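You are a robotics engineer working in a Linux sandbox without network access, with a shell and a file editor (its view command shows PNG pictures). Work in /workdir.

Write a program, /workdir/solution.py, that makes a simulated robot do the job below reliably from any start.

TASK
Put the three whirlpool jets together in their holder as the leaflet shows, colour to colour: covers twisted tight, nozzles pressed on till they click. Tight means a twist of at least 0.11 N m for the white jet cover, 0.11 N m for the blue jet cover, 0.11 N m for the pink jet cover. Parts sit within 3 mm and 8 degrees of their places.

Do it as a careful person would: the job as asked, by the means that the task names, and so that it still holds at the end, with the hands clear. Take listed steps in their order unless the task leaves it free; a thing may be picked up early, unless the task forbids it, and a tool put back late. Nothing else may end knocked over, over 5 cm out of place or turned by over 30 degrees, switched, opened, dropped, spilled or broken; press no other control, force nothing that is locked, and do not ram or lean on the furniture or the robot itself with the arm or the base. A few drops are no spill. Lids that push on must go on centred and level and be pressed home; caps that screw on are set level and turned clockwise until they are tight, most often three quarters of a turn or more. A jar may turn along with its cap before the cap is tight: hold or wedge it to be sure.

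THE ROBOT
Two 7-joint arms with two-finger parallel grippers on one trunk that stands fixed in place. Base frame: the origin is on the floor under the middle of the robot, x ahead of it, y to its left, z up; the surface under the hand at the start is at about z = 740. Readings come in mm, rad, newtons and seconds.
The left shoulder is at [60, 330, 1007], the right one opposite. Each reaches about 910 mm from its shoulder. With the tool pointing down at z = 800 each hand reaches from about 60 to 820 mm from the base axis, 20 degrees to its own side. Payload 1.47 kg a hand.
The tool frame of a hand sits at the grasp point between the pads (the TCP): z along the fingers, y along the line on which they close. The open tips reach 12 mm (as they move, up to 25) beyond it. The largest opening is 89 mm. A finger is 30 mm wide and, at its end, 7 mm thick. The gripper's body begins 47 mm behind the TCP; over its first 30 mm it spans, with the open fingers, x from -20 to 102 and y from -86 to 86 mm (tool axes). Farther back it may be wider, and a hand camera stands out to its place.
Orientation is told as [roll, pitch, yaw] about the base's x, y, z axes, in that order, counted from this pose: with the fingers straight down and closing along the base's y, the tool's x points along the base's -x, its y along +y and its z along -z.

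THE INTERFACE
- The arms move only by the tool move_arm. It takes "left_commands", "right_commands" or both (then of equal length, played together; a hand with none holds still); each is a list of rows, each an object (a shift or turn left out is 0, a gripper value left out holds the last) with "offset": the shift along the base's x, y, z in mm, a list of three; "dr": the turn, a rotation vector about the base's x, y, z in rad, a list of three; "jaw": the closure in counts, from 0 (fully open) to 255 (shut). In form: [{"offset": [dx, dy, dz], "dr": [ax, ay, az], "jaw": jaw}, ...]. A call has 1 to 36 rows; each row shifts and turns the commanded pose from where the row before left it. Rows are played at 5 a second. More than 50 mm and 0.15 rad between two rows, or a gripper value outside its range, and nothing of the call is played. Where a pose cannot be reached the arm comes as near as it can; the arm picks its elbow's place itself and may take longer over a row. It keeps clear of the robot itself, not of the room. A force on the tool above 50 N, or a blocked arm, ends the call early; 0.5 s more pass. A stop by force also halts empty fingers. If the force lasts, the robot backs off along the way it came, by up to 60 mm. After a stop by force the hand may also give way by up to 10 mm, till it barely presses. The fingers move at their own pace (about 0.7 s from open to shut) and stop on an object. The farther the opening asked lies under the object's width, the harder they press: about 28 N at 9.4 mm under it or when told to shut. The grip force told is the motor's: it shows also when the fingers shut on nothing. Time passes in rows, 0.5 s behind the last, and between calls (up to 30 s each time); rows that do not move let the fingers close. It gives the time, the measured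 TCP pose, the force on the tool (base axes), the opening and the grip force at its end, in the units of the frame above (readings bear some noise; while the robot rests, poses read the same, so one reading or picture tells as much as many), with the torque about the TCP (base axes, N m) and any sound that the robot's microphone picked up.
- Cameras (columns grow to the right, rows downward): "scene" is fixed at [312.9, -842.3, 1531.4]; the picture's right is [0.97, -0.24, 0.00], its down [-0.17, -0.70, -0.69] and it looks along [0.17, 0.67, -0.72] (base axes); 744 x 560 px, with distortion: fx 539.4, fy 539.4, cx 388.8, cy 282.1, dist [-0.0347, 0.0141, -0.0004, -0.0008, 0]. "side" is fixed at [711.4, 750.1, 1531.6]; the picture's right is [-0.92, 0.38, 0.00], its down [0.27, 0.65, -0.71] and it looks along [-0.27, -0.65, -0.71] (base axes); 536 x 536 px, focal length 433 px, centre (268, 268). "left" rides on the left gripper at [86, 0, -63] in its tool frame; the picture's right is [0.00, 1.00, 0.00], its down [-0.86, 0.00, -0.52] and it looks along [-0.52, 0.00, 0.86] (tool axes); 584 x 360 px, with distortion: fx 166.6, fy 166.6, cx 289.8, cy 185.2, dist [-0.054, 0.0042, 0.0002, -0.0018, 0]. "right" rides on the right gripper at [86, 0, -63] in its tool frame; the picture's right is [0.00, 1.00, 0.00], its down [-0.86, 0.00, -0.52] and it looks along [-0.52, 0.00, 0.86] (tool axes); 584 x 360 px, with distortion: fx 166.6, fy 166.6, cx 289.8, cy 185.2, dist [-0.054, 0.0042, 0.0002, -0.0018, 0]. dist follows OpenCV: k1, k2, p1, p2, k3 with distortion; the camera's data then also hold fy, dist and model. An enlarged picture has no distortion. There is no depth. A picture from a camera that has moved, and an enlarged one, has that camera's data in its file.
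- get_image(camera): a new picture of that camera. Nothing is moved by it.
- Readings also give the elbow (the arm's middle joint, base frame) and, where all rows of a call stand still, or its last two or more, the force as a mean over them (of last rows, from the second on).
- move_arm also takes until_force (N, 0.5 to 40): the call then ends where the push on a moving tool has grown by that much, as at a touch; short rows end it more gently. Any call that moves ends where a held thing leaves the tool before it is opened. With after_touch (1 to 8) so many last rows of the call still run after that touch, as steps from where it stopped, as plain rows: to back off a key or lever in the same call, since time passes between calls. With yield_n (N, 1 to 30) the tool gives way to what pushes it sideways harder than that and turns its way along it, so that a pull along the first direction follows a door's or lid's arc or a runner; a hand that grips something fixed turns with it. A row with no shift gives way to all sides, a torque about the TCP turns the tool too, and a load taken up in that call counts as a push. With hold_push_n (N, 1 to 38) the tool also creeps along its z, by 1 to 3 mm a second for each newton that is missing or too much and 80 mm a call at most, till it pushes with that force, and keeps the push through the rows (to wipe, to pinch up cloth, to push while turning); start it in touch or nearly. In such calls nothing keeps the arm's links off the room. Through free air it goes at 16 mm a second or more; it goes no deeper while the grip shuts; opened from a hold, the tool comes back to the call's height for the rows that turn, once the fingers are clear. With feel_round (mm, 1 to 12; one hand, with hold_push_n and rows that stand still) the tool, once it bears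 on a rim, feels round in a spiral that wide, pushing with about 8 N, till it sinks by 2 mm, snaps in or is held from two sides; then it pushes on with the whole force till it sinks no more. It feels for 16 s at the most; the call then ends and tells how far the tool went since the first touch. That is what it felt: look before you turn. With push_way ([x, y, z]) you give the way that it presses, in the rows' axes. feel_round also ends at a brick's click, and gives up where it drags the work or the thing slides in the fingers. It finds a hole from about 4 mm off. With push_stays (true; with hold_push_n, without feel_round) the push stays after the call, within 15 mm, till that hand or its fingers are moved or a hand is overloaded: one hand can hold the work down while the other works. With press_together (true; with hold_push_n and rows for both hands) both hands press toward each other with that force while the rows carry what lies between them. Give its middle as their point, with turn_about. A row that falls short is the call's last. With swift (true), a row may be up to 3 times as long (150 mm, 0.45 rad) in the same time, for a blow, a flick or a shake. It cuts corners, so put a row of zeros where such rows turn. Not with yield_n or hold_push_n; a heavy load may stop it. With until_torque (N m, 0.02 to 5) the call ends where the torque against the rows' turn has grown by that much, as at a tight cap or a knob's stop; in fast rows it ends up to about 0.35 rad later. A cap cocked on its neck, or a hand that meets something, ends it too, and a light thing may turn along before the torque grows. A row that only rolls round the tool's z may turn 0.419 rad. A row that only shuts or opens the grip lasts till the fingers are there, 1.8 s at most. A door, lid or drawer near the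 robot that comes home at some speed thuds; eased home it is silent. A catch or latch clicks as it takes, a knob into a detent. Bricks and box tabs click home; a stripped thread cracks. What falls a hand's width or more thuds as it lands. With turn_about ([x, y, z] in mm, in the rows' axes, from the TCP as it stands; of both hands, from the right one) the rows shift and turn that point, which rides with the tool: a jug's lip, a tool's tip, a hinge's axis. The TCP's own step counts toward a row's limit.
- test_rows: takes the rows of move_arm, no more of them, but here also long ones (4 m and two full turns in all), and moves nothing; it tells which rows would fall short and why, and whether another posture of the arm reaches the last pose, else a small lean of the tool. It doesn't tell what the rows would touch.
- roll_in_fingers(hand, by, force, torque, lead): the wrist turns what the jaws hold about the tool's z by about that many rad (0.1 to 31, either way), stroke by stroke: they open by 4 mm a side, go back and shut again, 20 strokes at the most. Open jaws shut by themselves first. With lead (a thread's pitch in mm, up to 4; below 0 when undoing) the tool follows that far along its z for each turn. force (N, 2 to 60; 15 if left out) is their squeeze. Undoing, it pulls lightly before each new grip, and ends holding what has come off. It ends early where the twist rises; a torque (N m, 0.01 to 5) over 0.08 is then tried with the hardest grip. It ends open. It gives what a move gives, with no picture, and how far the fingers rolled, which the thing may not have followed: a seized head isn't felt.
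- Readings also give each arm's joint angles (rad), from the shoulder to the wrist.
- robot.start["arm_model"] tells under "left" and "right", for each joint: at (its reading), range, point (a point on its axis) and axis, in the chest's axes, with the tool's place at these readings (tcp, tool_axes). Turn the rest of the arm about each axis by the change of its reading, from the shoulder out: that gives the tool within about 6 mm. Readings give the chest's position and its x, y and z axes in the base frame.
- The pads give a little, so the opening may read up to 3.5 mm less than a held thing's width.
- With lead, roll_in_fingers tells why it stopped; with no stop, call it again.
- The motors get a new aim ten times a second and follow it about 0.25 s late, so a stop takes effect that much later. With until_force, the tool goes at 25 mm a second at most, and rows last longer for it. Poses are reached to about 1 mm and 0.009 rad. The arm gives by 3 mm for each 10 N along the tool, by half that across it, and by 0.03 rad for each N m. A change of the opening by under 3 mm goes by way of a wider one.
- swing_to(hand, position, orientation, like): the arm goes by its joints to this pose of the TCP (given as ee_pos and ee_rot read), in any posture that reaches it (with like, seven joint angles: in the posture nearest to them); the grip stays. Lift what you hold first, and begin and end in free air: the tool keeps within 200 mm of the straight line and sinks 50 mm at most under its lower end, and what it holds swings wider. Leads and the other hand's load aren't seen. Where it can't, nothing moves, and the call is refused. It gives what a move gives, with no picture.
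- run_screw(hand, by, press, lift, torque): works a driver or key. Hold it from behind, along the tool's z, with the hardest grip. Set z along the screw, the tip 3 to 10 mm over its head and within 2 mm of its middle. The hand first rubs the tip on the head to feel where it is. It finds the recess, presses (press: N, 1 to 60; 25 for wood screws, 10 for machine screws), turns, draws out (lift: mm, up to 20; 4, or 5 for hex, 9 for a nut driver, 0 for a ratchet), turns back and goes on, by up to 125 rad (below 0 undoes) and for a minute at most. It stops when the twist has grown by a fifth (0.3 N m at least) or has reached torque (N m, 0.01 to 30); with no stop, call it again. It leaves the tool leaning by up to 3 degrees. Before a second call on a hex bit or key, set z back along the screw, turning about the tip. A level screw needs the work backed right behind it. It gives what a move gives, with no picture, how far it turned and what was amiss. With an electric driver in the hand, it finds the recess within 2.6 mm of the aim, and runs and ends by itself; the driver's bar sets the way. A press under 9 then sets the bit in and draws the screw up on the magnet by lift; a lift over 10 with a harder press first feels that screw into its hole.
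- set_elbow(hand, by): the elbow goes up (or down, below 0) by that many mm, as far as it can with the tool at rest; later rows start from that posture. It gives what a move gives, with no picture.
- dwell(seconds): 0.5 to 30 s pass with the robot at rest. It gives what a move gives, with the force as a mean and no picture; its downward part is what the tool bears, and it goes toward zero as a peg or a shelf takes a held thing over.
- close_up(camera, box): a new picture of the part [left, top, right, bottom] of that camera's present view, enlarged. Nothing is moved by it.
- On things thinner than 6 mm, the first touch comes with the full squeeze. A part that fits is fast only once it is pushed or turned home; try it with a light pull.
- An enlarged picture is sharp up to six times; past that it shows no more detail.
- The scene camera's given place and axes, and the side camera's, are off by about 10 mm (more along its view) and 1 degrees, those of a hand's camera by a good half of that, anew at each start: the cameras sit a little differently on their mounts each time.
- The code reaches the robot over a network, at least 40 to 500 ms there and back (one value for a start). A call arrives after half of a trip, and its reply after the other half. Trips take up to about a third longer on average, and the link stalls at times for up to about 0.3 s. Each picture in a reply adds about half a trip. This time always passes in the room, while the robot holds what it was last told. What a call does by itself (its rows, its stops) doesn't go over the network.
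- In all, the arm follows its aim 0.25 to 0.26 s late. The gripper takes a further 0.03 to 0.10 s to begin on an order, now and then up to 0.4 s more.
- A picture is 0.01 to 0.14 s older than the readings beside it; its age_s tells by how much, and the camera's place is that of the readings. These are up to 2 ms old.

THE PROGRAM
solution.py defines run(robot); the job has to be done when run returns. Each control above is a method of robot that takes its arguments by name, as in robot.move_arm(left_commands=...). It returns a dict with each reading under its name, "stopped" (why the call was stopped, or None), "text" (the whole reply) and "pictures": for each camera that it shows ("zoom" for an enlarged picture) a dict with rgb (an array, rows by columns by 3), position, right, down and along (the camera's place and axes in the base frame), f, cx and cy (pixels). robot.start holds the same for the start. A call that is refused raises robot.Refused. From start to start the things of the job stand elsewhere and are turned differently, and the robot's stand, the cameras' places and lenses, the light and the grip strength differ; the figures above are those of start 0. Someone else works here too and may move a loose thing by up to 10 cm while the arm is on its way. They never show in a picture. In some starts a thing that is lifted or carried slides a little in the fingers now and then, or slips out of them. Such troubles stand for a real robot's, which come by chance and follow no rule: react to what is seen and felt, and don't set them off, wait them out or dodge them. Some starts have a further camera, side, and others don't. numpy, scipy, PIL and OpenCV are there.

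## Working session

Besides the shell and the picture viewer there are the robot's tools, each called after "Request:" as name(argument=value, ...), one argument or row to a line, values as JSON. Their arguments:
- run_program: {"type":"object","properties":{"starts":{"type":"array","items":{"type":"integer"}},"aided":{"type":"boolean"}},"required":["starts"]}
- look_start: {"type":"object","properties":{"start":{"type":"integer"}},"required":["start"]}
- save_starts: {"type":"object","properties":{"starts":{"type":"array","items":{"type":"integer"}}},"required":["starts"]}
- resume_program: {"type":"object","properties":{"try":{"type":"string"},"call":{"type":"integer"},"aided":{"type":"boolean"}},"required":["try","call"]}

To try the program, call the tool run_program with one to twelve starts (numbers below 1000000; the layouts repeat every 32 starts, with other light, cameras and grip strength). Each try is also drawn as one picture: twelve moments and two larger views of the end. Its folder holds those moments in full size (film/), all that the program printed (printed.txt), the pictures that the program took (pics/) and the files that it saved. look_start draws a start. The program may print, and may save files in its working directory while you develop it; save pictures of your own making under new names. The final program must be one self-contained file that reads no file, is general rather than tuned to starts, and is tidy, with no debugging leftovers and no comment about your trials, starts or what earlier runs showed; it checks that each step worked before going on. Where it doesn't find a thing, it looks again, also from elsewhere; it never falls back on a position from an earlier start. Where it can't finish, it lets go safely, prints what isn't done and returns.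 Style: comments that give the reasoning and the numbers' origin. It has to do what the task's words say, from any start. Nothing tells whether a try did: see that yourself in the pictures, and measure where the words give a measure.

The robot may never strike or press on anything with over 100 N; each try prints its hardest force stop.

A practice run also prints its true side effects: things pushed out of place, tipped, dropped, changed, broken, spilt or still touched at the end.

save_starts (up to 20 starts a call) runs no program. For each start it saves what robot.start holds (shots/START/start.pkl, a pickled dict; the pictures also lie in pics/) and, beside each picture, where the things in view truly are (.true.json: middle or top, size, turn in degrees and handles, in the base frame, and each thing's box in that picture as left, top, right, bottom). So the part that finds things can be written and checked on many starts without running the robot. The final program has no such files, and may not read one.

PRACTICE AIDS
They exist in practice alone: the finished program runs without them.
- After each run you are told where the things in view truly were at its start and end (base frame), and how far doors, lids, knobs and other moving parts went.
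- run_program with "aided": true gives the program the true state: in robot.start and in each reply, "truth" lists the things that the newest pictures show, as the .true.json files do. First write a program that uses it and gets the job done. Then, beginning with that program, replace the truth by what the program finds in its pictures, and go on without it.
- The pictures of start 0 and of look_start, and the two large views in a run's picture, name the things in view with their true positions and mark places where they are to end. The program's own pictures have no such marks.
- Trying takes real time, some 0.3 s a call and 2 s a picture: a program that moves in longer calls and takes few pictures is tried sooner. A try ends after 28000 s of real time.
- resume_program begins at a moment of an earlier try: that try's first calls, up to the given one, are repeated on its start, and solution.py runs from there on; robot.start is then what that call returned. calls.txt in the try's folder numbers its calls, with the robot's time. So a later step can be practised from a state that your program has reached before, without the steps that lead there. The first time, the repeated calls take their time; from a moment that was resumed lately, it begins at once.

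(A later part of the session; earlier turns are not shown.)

```bash
cd /workdir; wc -l src/*.py; cat work/build.sh; cat src/a_head.py src/b_shapes.py
```

```text
   93 src/a_head.py
  195 src/b_shapes.py
  202 src/c_view.py
  237 src/d_arm.py
   77 src/e_calib.py
   62 src/f_table.py
  150 src/g_parts.py
   75 src/g_parts_fallen.py
  188 src/h_plan.py
  394 src/i_job.py
 1673 total
#!/bin/bash
# build.sh [main.py] : dev build; no argument: final build
cd /workdir
if [ -n "$1" ]; then cat src/[a-y]_*.py work/dbg.py "work/$1" > solution.py; else cat src/[a-y]_*.py | grep -v '#DBG' > solution.py; fi
python3 -c "import ast;ast.parse(open('solution.py').read())" && wc -l solution.py
"""Assemble three whirlpool jets in their holder, in the order of the leaflet.

Lengths are in mm, angles in rad, forces in N, all in the robot's base frame unless said otherwise.
"""
from dataclasses import dataclass, field
from functools import cached_property, lru_cache
from itertools import product

import cv2
import numpy as np
from scipy import ndimage
from scipy.optimize import least_squares
from scipy.spatial.transform import Rotation

UP = np.array([0.0, 0.0, 1.0])
TABLE = 740.0


# ----------------------------------------------------------------------------------------------
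# Geometry
# ----------------------------------------------------------------------------------------------

def turn(vector):
    return Rotation.from_rotvec(vector).as_matrix()


def about_z(angle):
    return turn([0.0, 0.0, angle])


def rotvec(matrix):
    return Rotation.from_matrix(matrix).as_rotvec()


def wrap(angle, period=2 * np.pi):
    return (angle + period / 2) % period - period / 2


def heading(vector):
    return float(np.arctan2(vector[1], vector[0]))


def level(angle, length=1.0):
    """The horizontal vector of that heading."""
    return length * np.array([np.cos(angle), np.sin(angle), 0.0])


def at_height(point, z):
    return np.array([point[0], point[1], z], float)


def apart(a, b):
    """Horizontal distance."""
    return float(np.hypot(a[0] - b[0], a[1] - b[1]))


def box_corners(x, y, z):
    return np.array([[a, b, c] for a in x for b in y for c in z], float)


def plan_grid(x_range, y_range, z, cell):
    """Points of a horizontal grid, indexed [x, y]."""
    x, y = np.meshgrid(np.arange(*x_range, cell), np.arange(*y_range, cell), indexing='ij')
    return np.dstack([x, y, np.full(x.shape, float(z))])


@dataclass
class Pose:
    """A frame: its origin p and its axes as the columns of R."""
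    p: np.ndarray
    R: np.ndarray = field(default_factory=lambda: np.eye(3))

    def __matmul__(self, other):
        return Pose(self.p + self.R @ other.p, self.R @ other.R)

    def inverse(self):
        return Pose(-self.R.T @ self.p, self.R.T)

    def apply(self, points):
        return np.asarray(points, float) @ self.R.T + self.p

    def shifted(self, offset):
        return Pose(self.p + offset, self.R)

    @property
    def yaw(self):
        return heading(self.R[:, 0])

    @property
    def tilt(self):
        return float(np.arccos(np.clip(self.R[2, 2], -1, 1)))


# ----------------------------------------------------------------------------------------------
# The things of the job. Sizes were measured in enlarged pictures from several sides, to about
# 0.3 mm. A part's frame has its origin in the middle of its underside and z along its axis.
# ----------------------------------------------------------------------------------------------

def arc(radius, z, centre=(0.0, 0.0), start=0.0, span=2 * np.pi, count=60):
    """Edge points as rows of [point, tangent]."""
    a = start + span * (np.arange(count) + 0.5) / count
    return np.column_stack([centre[0] + radius * np.cos(a), centre[1] + radius * np.sin(a),
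                            np.full(count, float(z)), -np.sin(a), np.cos(a), np.zeros(count)])


def segment(a, b, count):
    """Edge points along a straight edge, short of its corners."""
    a, b = np.array(a, float), np.array(b, float)
    points = a + np.linspace(0.12, 0.88, count)[:, None] * (b - a)
    return np.hstack([points, np.tile((b - a) / np.linalg.norm(b - a), (count, 1))])


def silhouette(profile, eye, count=90):
    """Edge points on the outline of a convex body of revolution, as seen from eye."""
    cloud = np.vstack([arc(r, z, count=96)[:, :3] for r, z in profile])
    sight = cloud.mean(0) - eye
    sight /= np.linalg.norm(sight)
    across = np.linalg.svd(sight[None])[2][1:]
    flat = (cloud - eye) @ across.T / ((cloud - eye) @ sight)[:, None]
    order = cv2.convexHull((1000 * flat).astype(np.float32), returnPoints=False)[:, 0]
    order = np.append(order, order[0])
    run = np.append(0, np.cumsum(np.linalg.norm(np.diff(flat[order], axis=0), axis=1)))
    where = (np.arange(count) + 0.5) / count * run[-1]
    k = np.searchsorted(run, where) - 1
    a, b = cloud[order[k]], cloud[order[k + 1]]
    points = a + ((where - run[k]) / (run[k + 1] - run[k]))[:, None] * (b - a)
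    return np.hstack([points, (b - a) / np.linalg.norm(b - a, axis=1)[:, None]])


def hidden_by_drum(points, eye, radius, bottom, top):
    """Which points lie behind an upright cylinder round the z axis."""
    hidden = np.zeros(len(points), bool)
    if eye[2] > top:
        for z in np.linspace(bottom, top, 9):
            share = (z - points[:, 2]) / (eye[2] - points[:, 2])
            crossing = points[:, :2] + share[:, None] * (eye[:2] - points[:, :2])
            hidden |= (share > 0) & (np.linalg.norm(crossing, axis=1) < radius)
    return hidden


RING_PITCH = 125.0
RING_INNER, RING_OUTER = 45.0, 51.1
PLATE_TOP, RING_TOP, LABEL_TOP = 7.7, 15.5, 8.3
LABEL_X = -67.3
PLATE_X, PLATE_Y = (-77.0, 60.0), 191.0


def holder_edges(eye):
    """The holder's frame: origin under the middle ring, y along the row, the slots toward -x."""
    edges = []
    for y in (-RING_PITCH, 0.0, RING_PITCH):
        # A colour label is 50 x 12 inside a black border 2 wide.
        for half_x, half_y in ((6.0, 25.0), (8.0, 27.0)):
            corners = [(LABEL_X + sx * half_x, y + sy * half_y, LABEL_TOP)
                       for sx, sy in ((1, 1), (-1, 1), (-1, -1), (1, -1))]
            for k in range(4):
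                edges.append(segment(corners[k - 1], corners[k], 5 if k % 2 else 12))
        # A ring shows its outer foot toward the eye; on its far side, its inner foot and outer top.
        for radius, z, toward in ((RING_OUTER, PLATE_TOP, True), (RING_OUTER, RING_TOP, False),
                                  (RING_INNER, PLATE_TOP, False)):
            ring = arc(radius, z, (0.0, y), -np.pi + 0.35, 2 * np.pi - 0.7, 40)
            outward = np.column_stack([ring[:, 4], -ring[:, 3]])
            facing = np.sum(outward * (eye[:2] - ring[:, :2]), axis=1) > 0
            edges.append(ring[facing == toward])
    return np.vstack(edges)


RIM_TOP, HOUSING_FLOOR = 28.0, 3.8
LUG_END, LUG_HALF, LUG_FOOT, LUG_TOP = 52.9, 5.9, 1.9, 10.7
STUD_CIRCLE, STUD_RADIUS, STUD_TOP, STUD_DOT = 34.0, 5.5, 20.0, 3.2
KNOB_RADIUS, COVER_TOP = 19.0, 12.3


def lug_edges(eye):
    """The outline of the housing's lug, a box along the housing's x. Its creases are left out: they glint."""
    front = eye[0] > LUG_END
    z = LUG_FOOT if front else LUG_TOP
    edges = [segment((LUG_END, -LUG_HALF, z), (LUG_END, LUG_HALF, z), 8)]
    for y in (LUG_HALF, -LUG_HALF):
        side = eye[1] / y > 1
        z = LUG_FOOT if side else LUG_TOP
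        edges.append(segment((45, y, z), (LUG_END, y, z), 8))
        if side != front:
            edges.append(segment((LUG_END, y, LUG_FOOT), (LUG_END, y, LUG_TOP), 6))
    edges = np.vstack(edges)
    return edges[~hidden_by_drum(edges[:, :3], eye, HOUSING.radius + 0.5, LUG_FOOT, RIM_TOP)]


def stud_edges(eye):
    """The black dots on the cover's two studs, which lie on the cover's x axis."""
    edges = np.vstack([arc(STUD_DOT, STUD_TOP, (x, 0.0), count=16) for x in (STUD_CIRCLE, -STUD_CIRCLE)])
    return edges[~hidden_by_drum(edges[:, :3], eye, KNOB_RADIUS + 0.5, STUD_TOP, COVER.height)]


def lathe(corners, spacing):
    """Points on the surface that a line through these (radius, z) corners sweeps round the z axis."""
    rings = [np.linspace(a, b, int(np.hypot(a[0] - b[0], a[1] - b[1]) / spacing) + 2)
             for a, b in zip(corners, corners[1:])]
    return np.vstack([arc(r, z, count=int(2 * np.pi * r / spacing) + 1)[:, :3] for r, z in np.vstack(rings)])


@dataclass(frozen=True, eq=False)
class Shape:
    """A kind of part. Its outlines are given as (radius, z)."""
    name: str
    radius: float
    height: float
    profile: tuple          # the convex main body
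    upper: tuple            # its upper side, from the axis to the rim
    circles: tuple          # the sharp circles that show from above
    skin: tuple             # a circle on which its colour shows
    grip: float             # its width where it is held
    tips: float             # height of the fingertips over its underside when it is held
    topples: float          # how far it can be tilted after a fall on the holder, which is 60 high at most
    below: tuple = ()       # the sharp circles that show from below
    marks: object = None    # gives the edges that tell its yaw; None for a round part
    period: float = 0.0     # the turn after which it looks the same

    def round_edges(self, eye):
        slant = 0.25 * np.hypot(*eye[:2])
        circles = [c for c in self.circles if eye[2] > c[1] + slant] + [c for c in self.below if eye[2] < -slant]
        return np.vstack([silhouette(self.profile, eye)] + [arc(r, z) for r, z in circles])

    def edges(self, eye):
        return np.vstack([self.round_edges(eye), self.marks(eye)]) if self.marks else self.round_edges(eye)

    def hull(self, margin=0.0):
        """A few points round the main body."""
        return np.vstack([arc(self.radius + margin, z, count=24)[:, :3]
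                          for z in (-margin, self.profile[-1][1] + margin)])

    @cached_property
    def surface(self):
        """Points all over it, close enough to leave no cell of the map out."""
        points = [lathe(self.upper + ((self.radius, 0.0), (self.upper[0][0], 0.0)), 1.3)]
        if self is HOUSING:
            points.append(plan_grid((self.radius, LUG_END), (-LUG_HALF, LUG_HALF), LUG_TOP, 1.3).reshape(-1, 3))
        if self is COVER:
            stud = lathe(((0.0, STUD_TOP), (STUD_RADIUS, STUD_TOP)), 1.3)
            points += [stud + [x, 0.0, 0.0] for x in (STUD_CIRCLE, -STUD_CIRCLE)]
        return np.vstack(points)

    @cached_property
    def bearing_points(self):
        """Points that it can rest on. They lie 2 inside its rim, as a cell of the map is that wide."""
        corners = ((6.0, 0.0), (self.radius - 2.0, 0.0)) + tuple((r - 2.0, z) for r, z in self.profile[1:])
        return lathe(corners, 2.0 + self.radius / 10)


# The housing is as wide as the open hand, so it is held by its steel pin. The impeller is held by
# the hub above its vanes, the cover by its knob.
HOUSING = Shape('housing', 44.0, 32.0, profile=((44.0, 1.3), (44.0, 26.7), (43.0, RIM_TOP)),
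                upper=((0.0, 32.0), (2.5, 32.0), (2.5, HOUSING_FLOOR), (40.0, HOUSING_FLOOR), (40.0, RIM_TOP),
                       (44.0, RIM_TOP)),
                circles=((40.0, RIM_TOP),), skin=(42.0, RIM_TOP), grip=5.5, tips=14.0, topples=0.6,
                marks=lug_edges, period=2 * np.pi)
BUSH = Shape('bush', 8.0, 8.0, profile=((8.0, 0.0), (8.0, 8.0)), upper=((4.0, 8.0), (8.0, 8.0)),
             circles=((8.0, 8.0), (4.25, 8.0)), below=((8.0, 0.0), (4.25, 0.0)), skin=(6.2, 8.0),
             grip=16.0, tips=1.3, topples=np.pi / 2)
# Below z = 6 the impeller's rim is a mirror, which shows no edge against the table.
IMPELLER = Shape('impeller', 26.0, 25.0, profile=((26.2, 6.0), (26.0, 8.0)),
                 upper=((3.0, 25.0), (8.0, 25.0), (8.0, 14.0), (26.0, 14.0)),
                 circles=((7.9, 25.0), (3.25, 25.0)), skin=(18.0, 8.0), grip=15.5, tips=15.5, topples=1.2)
COVER = Shape('cover', 48.0, 32.3, profile=((48.0, 0.6), (48.0, 11.0), (47.1, COVER_TOP)),
              upper=((0.0, 32.3), (KNOB_RADIUS, 32.3), (KNOB_RADIUS, COVER_TOP), (48.0, COVER_TOP)),
              circles=(), skin=(43.0, COVER_TOP), grip=37.0, tips=17.0, topples=0.7,
              marks=stud_edges, period=np.pi)
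NOZZLE = Shape('nozzle', 9.5, 17.5, profile=((9.5, 0.0), (9.5, 11.0), (8.3, 14.8), (6.15, 17.0), (4.0, 17.5)),
               upper=((0.0, 17.5), (4.0, 17.5), (8.3, 14.8), (9.5, 11.0)),
               circles=((3.95, 17.5),), below=((9.4, 0.0), (5.6, 0.0)), skin=(6.5, 16.7),
               grip=19.0, tips=3.0, topples=np.pi)
# In the leaflet's order.
SHAPES = (HOUSING, BUSH, IMPELLER, COVER, NOZZLE)


@dataclass(eq=False)
class Part:
    shape: Shape
    pose: Pose
    ring: int = None        # the ring whose label has its colour; None where any ring will do
    sure: bool = True       # False while it has only been seen in part or poorly
    fallen: bool = False    # it was found off its ordinary stance, upright on the table

    @property
    def middle(self):
        return self.pose.apply([0.0, 0.0, self.shape.height / 2])
```

```bash
cd /workdir; cat src/c_view.py src/d_arm.py
```

```text
# ----------------------------------------------------------------------------------------------
# Pictures
# ----------------------------------------------------------------------------------------------

class View:
    """One picture and its camera.

    mount is the error of the camera's given pose: a rotation vector and a shift, in its own axes.
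    """

    def __init__(self, picture, mount=np.zeros(6)):
        self.rgb = np.ascontiguousarray(picture['rgb'], dtype=np.uint8)
        axes = np.column_stack([picture['right'], picture['down'], picture['along']])
        self.given = Pose(np.array(picture['position'], float), Rotation.from_matrix(axes).as_matrix())
        self.f = np.array([picture['f'], picture.get('fy', picture['f'])], float)
        # cx and cy count from the picture's corner, array indices from the first pixel's middle.
        self.centre = np.array([picture['cx'], picture['cy']], float) - 0.5
        self.dist = picture.get('dist')
        self.covered = np.zeros(self.rgb.shape[:2], np.uint8)
        self.set_mount(mount)
        # The square root evens out the grain between dark and bright parts.
        self.tone = cv2.GaussianBlur(np.sqrt(self.rgb.astype(np.float32)), (0, 0), 0.8)
        self.slope_u = cv2.Sobel(self.tone, cv2.CV_32F, 1, 0, scale=0.125)
        self.slope_v = cv2.Sobel(self.tone, cv2.CV_32F, 0, 1, scale=0.125)
        self.grain = max(float(np.median(np.linalg.norm(self.slope_u, axis=2))), 0.02)

    def set_mount(self, mount):
        self.camera = self.given @ Pose(np.array(mount[3:6], float), turn(mount[:3]))

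    def project(self, points):
        q = (np.asarray(points, float) - self.camera.p) @ self.camera.R
        u = q[..., :2] / np.maximum(q[..., 2:], 1e-3)
        if self.dist is not None:
            k1, k2, p1, p2, k3 = self.dist
            x, y = np.clip(u[..., :1], -4, 4), np.clip(u[..., 1:], -4, 4)
            r2 = x * x + y * y
            u = u * (1 + r2 * (k1 + r2 * (k2 + r2 * k3))) + np.concatenate(
                [2 * p1 * x * y + p2 * (r2 + 2 * x * x), p1 * (r2 + 2 * y * y) + 2 * p2 * x * y], -1)
        return u * self.f + self.centre

    def on_plane(self, pixel, z):
        """Where the ray through a pixel of an undistorted picture meets the height z."""
        ray = self.camera.R @ np.append((pixel - self.centre) / self.f, 1.0)
        return self.camera.p + ray * (z - self.camera.p[2]) / ray[2]

    def pixel_size(self, point):
        return float((point - self.camera.p) @ self.camera.R[:, 2] / self.f[0])

    def shows(self, pixels, margin=3):
        rows, cols = self.covered.shape
        u, v = pixels[..., 0], pixels[..., 1]
        inside = (u > margin) & (u < cols - 1 - margin) & (v > margin) & (v < rows - 1 - margin)
        return inside & (self.covered[np.clip(v, 0, rows - 1).astype(int), np.clip(u, 0, cols - 1).astype(int)] == 0)

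    def cover(self, corners):
        """Leave out what lies behind the convex body with these corners."""
        outline = cv2.convexHull(np.clip(self.project(corners), -5000, 5000).astype(np.int32))
        cv2.fillConvexPoly(self.covered, outline, 1)

    @staticmethod
    def sample(image, pixels):
        grid = pixels.reshape(len(pixels), -1, 2).astype(np.float32)
        values = cv2.remap(image, grid[..., 0], grid[..., 1], cv2.INTER_LINEAR, borderMode=cv2.BORDER_REPLICATE)
        return values.reshape(pixels.shape[:-1] + image.shape[2:])

    def colours_at(self, points):
        """The colours at these points in space, and which of them the picture shows."""
        pixels = self.project(points)
        return self.sample(self.rgb, pixels).astype(np.float32), self.shows(pixels, 1)

    def contrast(self, pixels, normals):
        """Strength of an edge across the normals; pixels is [edge point, trial, 2]."""
        slope = (self.sample(self.slope_u, pixels) * normals[:, None, :1]
                 + self.sample(self.slope_v, pixels) * normals[:, None, 1:])
        return np.linalg.norm(slope, axis=-1)

    def outline(self, pose, edges):
        """The edge points that the picture shows, with their pixels and normals."""
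        pixels = self.project(pose.apply(edges[:, :3]))
        along = self.project(pose.apply(edges[:, :3] + 0.05 * edges[:, 3:])) - pixels
        along /= np.maximum(np.linalg.norm(along, axis=1), 1e-9)[:, None]
        keep = self.shows(pixels)
        return edges[keep, :3], pixels[keep], along[keep, ::-1] * [1, -1]

    def support(self, pose, edges):
        """Mean edge strength along an outline, from 0 to 1; strong edges don't outvote weak ones."""
        _, pixels, normals = self.outline(pose, edges)
        if len(pixels) == 0:
            return 0.0
        strength = self.contrast(pixels[:, None], normals)
        return float(np.mean(strength / (strength + 6 * self.grain)))

    def best_shift(self, pose, edges, reach):
        """The shift in pixels, by up to reach mm, that lays an outline best on the picture's edges."""
        _, pixels, normals = self.outline(pose, edges)
        if len(pixels) < 8:
            return np.zeros(2)
        pixels, normals = pixels[::1 + len(pixels) // 200], normals[::1 + len(pixels) // 200]
        steps = 1.5 * np.arange(1, min(reach / self.pixel_size(pose.p) / 1.5, 60) + 1)
        steps = np.concatenate([-steps[::-1], [0.0], steps])
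        shifts = np.stack(np.meshgrid(steps, steps), -1).reshape(-1, 2)
        strength = self.contrast(pixels[:, None] + shifts, normals)
        return shifts[np.argmax(np.mean(strength / (strength + 6 * self.grain), axis=0))]

    def match(self, pose, edges, reach, shift=np.zeros(2)):
        """Pair each edge point with the clearest edge within reach pixels across it.

        Gives the points, the pixels found, the normals, and how many points were in view.
        """
        points, pixels, normals = self.outline(pose, edges)
        if len(points) == 0:
            return points, pixels, normals, 0
        pixels = pixels + shift
        steps = np.arange(-reach, reach + 0.1, 0.5)
        strength = self.contrast(pixels[:, None] + steps[None, :, None] * normals[:, None], normals)
        peak = (strength[:, 1:-1] >= strength[:, :-2]) & (strength[:, 1:-1] > strength[:, 2:])
        merit = strength[:, 1:-1] * peak * np.exp(-0.5 * (steps[1:-1] / reach) ** 2)
        row, k = np.arange(len(points)), np.argmax(merit, axis=1) + 1
        before, top, after = strength[row, k - 1], strength[row, k], strength[row, k + 1]
        good = peak[row, k - 1] & (top > 3 * self.grain)
        offset = steps[k] + 0.25 * (before - after) / np.minimum(before - 2 * top + after, -1e-6)
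        return points[good], (pixels + offset[:, None] * normals)[good], normals[good], len(points)

    def misfit(self, pose, matches):
        """Distance in pixels of each matched edge point from its edge."""
        points, pixels, normals, _ = matches
        return np.sum((self.project(pose.apply(points)) - pixels) * normals, axis=1)


def refine(views, pose, edges_from, freedom, reaches=(4.0, 2.5, 2.0)):
    """Fit a pose to the edges in one or more pictures. Gives the pose and the share of its outline that fits.

    edges_from(eye) gives the model's edge points as seen from eye, both in the model's frame.
    freedom holds rows of [shift, turn], each one standard deviation of what may be off.
    """
    freedom = np.array(freedom, float)

    def moved(x):
        step = x @ freedom
        return Pose(pose.p + step[:3], turn(step[3:]) @ pose.R)

    def misfits(x):
        trial = moved(x)
        return [view.misfit(trial, pairs) for view, pairs in zip(views, matches)]

    x = np.zeros(len(freedom))
    for reach in reaches:
        now = moved(x)
        matches = [view.match(now, edges_from(now.inverse().apply(view.camera.p)), reach) for view in views]
        if sum(len(pairs[0]) for pairs in matches) < 12:
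            return now, 0.0
        x = least_squares(lambda v: np.concatenate(misfits(v) + [0.5 * v]), x,
                          loss='cauchy', f_scale=0.25 * reach, max_nfev=12).x
    close = sum(np.sum(np.abs(errors) < max(1.0, 0.3 / view.pixel_size(pose.p)))
                for view, errors in zip(views, misfits(x)))
    return moved(x), float(close / sum(pairs[3] for pairs in matches))


def slide_onto_edges(view, pose, edges_from, reach, z):
    """Shift a pose horizontally to where its outline, of mean height z, fits best."""
    shift = view.best_shift(pose, edges_from(pose.inverse().apply(view.camera.p)), reach)
    middle = pose.p + z * UP
    return pose.shifted(view.on_plane(view.project(middle) + shift, middle[2]) - middle)


SLIDE = [[5, 0, 0, 0, 0, 0], [0, 5, 0, 0, 0, 0]]
SPIN = [[0, 0, 0, 0, 0, 0.1]]
RISE = [[0, 0, 3, 0, 0, 0]]
ROCK = [[0, 0, 0, 0.1, 0, 0], [0, 0, 0, 0, 0.1, 0]]


def find_holder(view):
    """Search the whole table for three dark rings in a row. Gives the pose and the correlation."""
    cell = 3.0
    grid = plan_grid((100, 1100), (-750, 750), TABLE + 12, cell)
    colours, seen = view.colours_at(grid)
    grey = np.log(colours.max(axis=2) + 10)
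    dark = np.clip(cv2.blur(grey, (11, 11)) - grey, -0.5, 0.5) * seen
    local = plan_grid((-201, 202), (-201, 202), 0, cell)
    best = (-1.0, None)
    for yaw in np.radians(np.arange(-90, 90, 3.0)):
        q = local @ about_z(yaw)
        radius = np.hypot(q[..., 0], q[..., 1] - np.clip(np.round(q[..., 1] / RING_PITCH), -1, 1) * RING_PITCH)
        pattern = cv2.GaussianBlur((np.abs(radius - 48) < 4.5).astype(np.float32), (0, 0), 1.0)
        pattern -= cv2.blur(pattern, (11, 11))
        score = cv2.matchTemplate(dark.astype(np.float32), pattern, cv2.TM_CCORR) / np.sum(pattern ** 2)
        i, j = np.unravel_index(np.argmax(score), score.shape)
        if score[i, j] > best[0]:
            middle = grid[i + len(local) // 2, j + len(local) // 2]
            best = (float(score[i, j]), Pose(at_height(middle, TABLE), about_z(yaw)))
    score, pose = best
    # The rings look the same from both ends; the coloured labels lie on the side of the slots.
    poses = [pose, Pose(pose.p, pose.R @ about_z(np.pi))]
    return max(poses, key=lambda p: np.ptp(np.diff(np.log(label_colours(view, p) + 5)), axis=0).sum()), score


def label_colours(view, holder):
    spots = plan_grid((-3, 3.1), (-15, 15.1), LABEL_TOP, 3.0).reshape(-1, 3)
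    return np.array([np.median(view.colours_at(holder.apply(spots + [LABEL_X, y, 0]))[0], axis=0)
                     for y in (-RING_PITCH, 0.0, RING_PITCH)])


# ----------------------------------------------------------------------------------------------
# An arm with its gripper and camera
# ----------------------------------------------------------------------------------------------

FULL_GAP = 89.0
FINGER_HALF = 15.0
# Shoulder to wrist. The arm folds to 125 and stretches to 630; some of that is kept so that it can be steered.
WRIST_REACH = (140.0, 618.0)
# How far a hand may go past the middle without meeting the other arm at rest.
OTHER_SIDE = 200.0
# Lengths of a row, played at 5 a second, and its turn, which has to stay under 0.15.
FAST, CARRY = 40.0, 25.0
ROW_TURN = 0.14


class Trouble(Exception):
    """A step did not work."""


class GiveUp(Exception):
    """The job can't be finished."""


def tool_axes(yaw, lean=0.0):
    """Fingers down, turned by yaw; lean > 0 tips them away from the camera's side."""
    return about_z(yaw) @ turn([0.0, -lean, 0.0]) @ np.diag([-1.0, 1.0, -1.0])


def yaw_and_tipping(axes):
    """A tool's axes as a yaw and the level rotation vector that then tips it from the vertical."""
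    across = np.cross(-UP, axes[:, 2])
    size = np.linalg.norm(across)
    tipping = across * np.arctan2(size, -axes[2, 2]) / max(size, 1e-9)
    return heading(turn(-tipping) @ axes[:, 1]) - np.pi / 2, tipping


def tip_depth(gap):
    """How far the tips reach beyond the TCP: they swing on 55 mm links (fitted to table touches)."""
    return 25.3 - 55.0 + np.sqrt(55.0 ** 2 - (gap / 2 - 8.5) ** 2)


def hand_hulls(gap):
    """Fingers, links and body as the corners of convex bodies, in the tool's axes."""
    tip, face = tip_depth(gap), gap / 2
    hulls = [box_corners((-38, 30), (-56, 56), (-75, -47))]
    for side in (1, -1):
        hulls.append(box_corners((-15, 15), (side * face, side * (face + 7)), (tip - 40, tip)))
        hulls.append(box_corners((-15, 15), (side * face, side * (face + 14)), (tip - 45, tip - 12)))
        hulls.append(np.vstack([box_corners((-19, 19), (side * (face + 2), side * (face + 22)), (tip - 32,)),
                                box_corners((-19, 19), (side * 5, side * (face / 2 + 64)), (-47,))]))
    return hulls


class Arm:
    def __init__(self, link, name):
        self.link, self.name = link, name
        self.side = 1 if name == 'left' else -1
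        model = link.robot.start['arm_model'][name]
        self.shoulder = np.array(link.robot.start['chest position']) + model['point'][1]
        self.lens = View(link.robot.start['pictures'][name])
        self.camera_in_tool = self.pose.inverse() @ self.lens.given
        self.mount = np.zeros(6)
        # The part in the fingers, with its pose in the tool's frame.
        self.load = None
        # Each arm errs by about 1 mm and each camera has its own cast, so each keeps its own measures.
        self.holder = self.table_hue = self.label_hues = None
        self.aim = self.pose

    def reading(self, key):
        return self.link.reply[f'{self.name}_{key}']

    @property
    def pose(self):
        return Pose(np.array(self.reading('ee_pos'), float),
                    Rotation.from_euler('xyz', self.reading('ee_rot')).as_matrix() @ tool_axes(0.0))

    @property
    def gap(self):
        return float(self.reading('finger_gap'))

    def bearing(self, point):
        return heading(point - self.shoulder)

    def wound(self, pose):
        """About how far the last joint is wound from its near end, 0 to 2 pi, in this pose."""
        return (self.side * (yaw_and_tipping(pose.R)[0] - self.bearing(pose.p))) % (2 * np.pi)

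    @property
    def winding(self):
        return self.reading('joint angles')[6] + np.pi

    def stretch(self, pose):
        """From the shoulder to the wrist, which lies 247 behind the TCP and 76 toward the shoulder."""
        z = pose.R[:, 2]
        outward = level(self.bearing(pose.p))
        outward -= (outward @ z) * z
        return float(np.linalg.norm(pose.p - 247.0 * z - 76.0 * outward / np.linalg.norm(outward) - self.shoulder))

    def reaches(self, pose):
        return (WRIST_REACH[0] < self.stretch(pose) < WRIST_REACH[1] and 0.15 < self.wound(pose) < 6.0
                and self.side * pose.p[1] > -OTHER_SIDE)

    def path(self, start, goal, winding, step):
        """Poses along a straight line; the yaw goes the way round that the last joint allows."""
        (yaw, tipping), (end_yaw, end_tipping) = yaw_and_tipping(start.R), yaw_and_tipping(goal.R)
        sweep = self.side * (self.wound(goal) - winding) + wrap(self.bearing(goal.p) - self.bearing(start.p))
        sweep += wrap(end_yaw - yaw - sweep)
        count = int(np.ceil(max(np.linalg.norm(goal.p - start.p) / step,
                                (abs(sweep) + np.linalg.norm(end_tipping - tipping)) / ROW_TURN, 0.5)))
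        return [Pose(start.p + s * (goal.p - start.p),
                     turn(tipping + s * (end_tipping - tipping)) @ tool_axes(yaw + s * sweep))
                for s in np.linspace(0, 1, count + 1)]

    def play(self, rows, **options):
        """Play rows, 36 to a call. Gives the reason of a stop, or None."""
        for first in range(0, len(rows), 36):
            stopped = self.link.call('move_arm', **{f'{self.name}_commands': rows[first:first + 36]},
                                     **options)['stopped']
            if stopped:
                return stopped
        return None

    def move(self, *goals, step=FAST, gap=None, **options):
        """Go through the goals in straight lines; step is one row's length, or a list of one a goal.

        Gives the reason of a stop, or None.
        """
        poses, winding = [self.aim], self.winding
        for goal, length in zip(goals, np.broadcast_to(step, len(goals))):
            poses += self.path(poses[-1], goal, winding, length)[1:]
            winding = self.wound(goal)
        rows = [{'offset': (b.p - a.p).tolist(), 'dr': rotvec(b.R @ a.R.T).tolist()} for a, b in zip(poses, poses[1:])]
        rows.append({'offset': [0.0, 0.0, 0.0]})
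        if gap is not None:
            rows[0]['jaw'] = jaw_counts(gap)
        stopped = self.play(rows, **options)
        # Rows count from the commanded pose, which isn't told, so it is reckoned along. The readings
        # can't stand in for it: a fast move lands up to 4 mm off, and slow rows take that back.
        self.aim = goals[-1] if not stopped and self.is_at(goals[-1]) else self.pose
        return stopped

    def go(self, *goals, **options):
        """A move through free air, which has to arrive."""
        stopped = self.move(*goals, **options)
        if not stopped and not self.is_at(goals[-1]):
            stopped = self.move(goals[-1], step=10.0)
        if stopped or not self.is_at(goals[-1]):
            raise Trouble(f'the {self.name} hand did not get through: {stopped or "it fell short"}')

    def is_at(self, goal):
        return np.linalg.norm(self.pose.p - goal.p) < 8 and np.linalg.norm(rotvec(self.pose.R @ goal.R.T)) < 0.05

    def settle(self, within=0.6):
        """Bring the fingertips to where they are aimed. Each landing scatters, so only most of a miss is corrected."""
        for _ in range(3):
            miss = self.aim.apply([0, 0, 25.0]) - self.pose.apply([0, 0, 25.0])
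            twist = rotvec(self.aim.R @ self.pose.R.T)
            if np.linalg.norm(miss * [1, 1, 0.6]) < within and np.linalg.norm(twist) < 0.015:
                return
            shift = miss - np.cross(twist, 25.0 * self.aim.R[:, 2])
            self.play(2 * [{'offset': (0.4 * shift).tolist(), 'dr': (0.4 * twist).tolist()}] + [{'offset': [0, 0, 0]}])

    def lower(self, z, force, step=1.5):
        """Straight down to that height of the TCP, or to a touch. Tells whether it touched."""
        goal = Pose(at_height(self.aim.p, z), self.aim.R)
        stopped = self.move(goal, step=step, until_force=force)
        if stopped:
            self.aim = Pose(at_height(goal.p, self.pose.p[2]), goal.R)
        return bool(stopped)

    @property
    def swivel(self):
        """The third joint reads zero when the elbow is in the upright plane through shoulder and wrist."""
        return abs(self.reading('joint angles')[2])

    def raise_elbow(self):
        """Swing into the posture with the elbow in that plane. The tool may stray and sink by 50 meanwhile."""
        like = [-self.side * self.bearing(self.aim.p), 0.0, 0.0, 2.0, 0.0, 1.2, self.wound(self.aim) - np.pi]
        angles = Rotation.from_matrix(self.aim.R @ tool_axes(0.0).T).as_euler('xyz')
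        self.link.call('swing_to', hand=self.name, position=self.aim.p.tolist(), orientation=angles.tolist(), like=like)
        if not self.is_at(self.aim):
            self.aim = self.pose

    def set_gap(self, gap):
        self.play([{'jaw': jaw_counts(gap)}])

    def with_hand(self, picture, with_load):
        view = View(picture, self.mount)
        for corners in hand_hulls(self.gap):
            # Widened by 0.7 for the blur, or by 10 as long as the camera's place isn't known.
            margin = 0.7 if self.mount.any() else 10.0
            view.cover(self.pose.apply(corners + margin * np.sign(corners - corners.mean(0))))
        if self.load and not with_load:
            view.cover((self.pose @ self.load.pose).apply(self.load.shape.hull(3.0)))
        return view

    def look(self):
        """The hand camera's whole picture."""
        return self.with_hand(self.link.call('get_image', camera=self.name)['pictures'][self.name], False)

    def zoom(self, centre, radius, with_load=False):
        """An enlarged picture that holds the ball of that radius round the centre, as far as it is in view."""
        whole = self.lens
        whole.given = self.pose @ self.camera_in_tool
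        whole.set_mount(self.mount)
        sight = (centre - whole.camera.p) / np.linalg.norm(centre - whole.camera.p)
        across = np.linalg.svd(sight[None])[2][1:]
        size = np.array(whole.rgb.shape[1::-1], float)
        pixels = np.clip(whole.project(centre + arc(radius, 0, count=12)[:, :2] @ across), 0, size)
        # Past six times, an enlarged picture shows no more detail.
        half = size / 2 * np.clip(np.max(np.ptp(pixels, axis=0) / size), 1 / 6, 1)
        middle = np.clip((pixels.min(0) + pixels.max(0)) / 2, half, size - half)
        box = [int(round(v)) for v in np.append(middle - half, middle + half)]
        return self.with_hand(self.link.call('close_up', camera=self.name, box=box)['pictures']['zoom'], with_load)


def jaw_counts(gap):
    return int(round(np.clip(255 * (1 - gap / FULL_GAP), 0, 255)))


class Link:
    """The robot and its latest readings."""

    def __init__(self, robot):
        self.robot, self.reply = robot, robot.start
        self.arms = [Arm(self, 'left'), Arm(self, 'right')]

    def call(self, name, **arguments):
        try:
            reply = getattr(self.robot, name)(**arguments)
        except self.robot.Refused as refusal:
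            raise Trouble(f'{name} was refused: {refusal}') from refusal
        if 'left_ee_pos' in reply:
            self.reply = reply
        return reply
```

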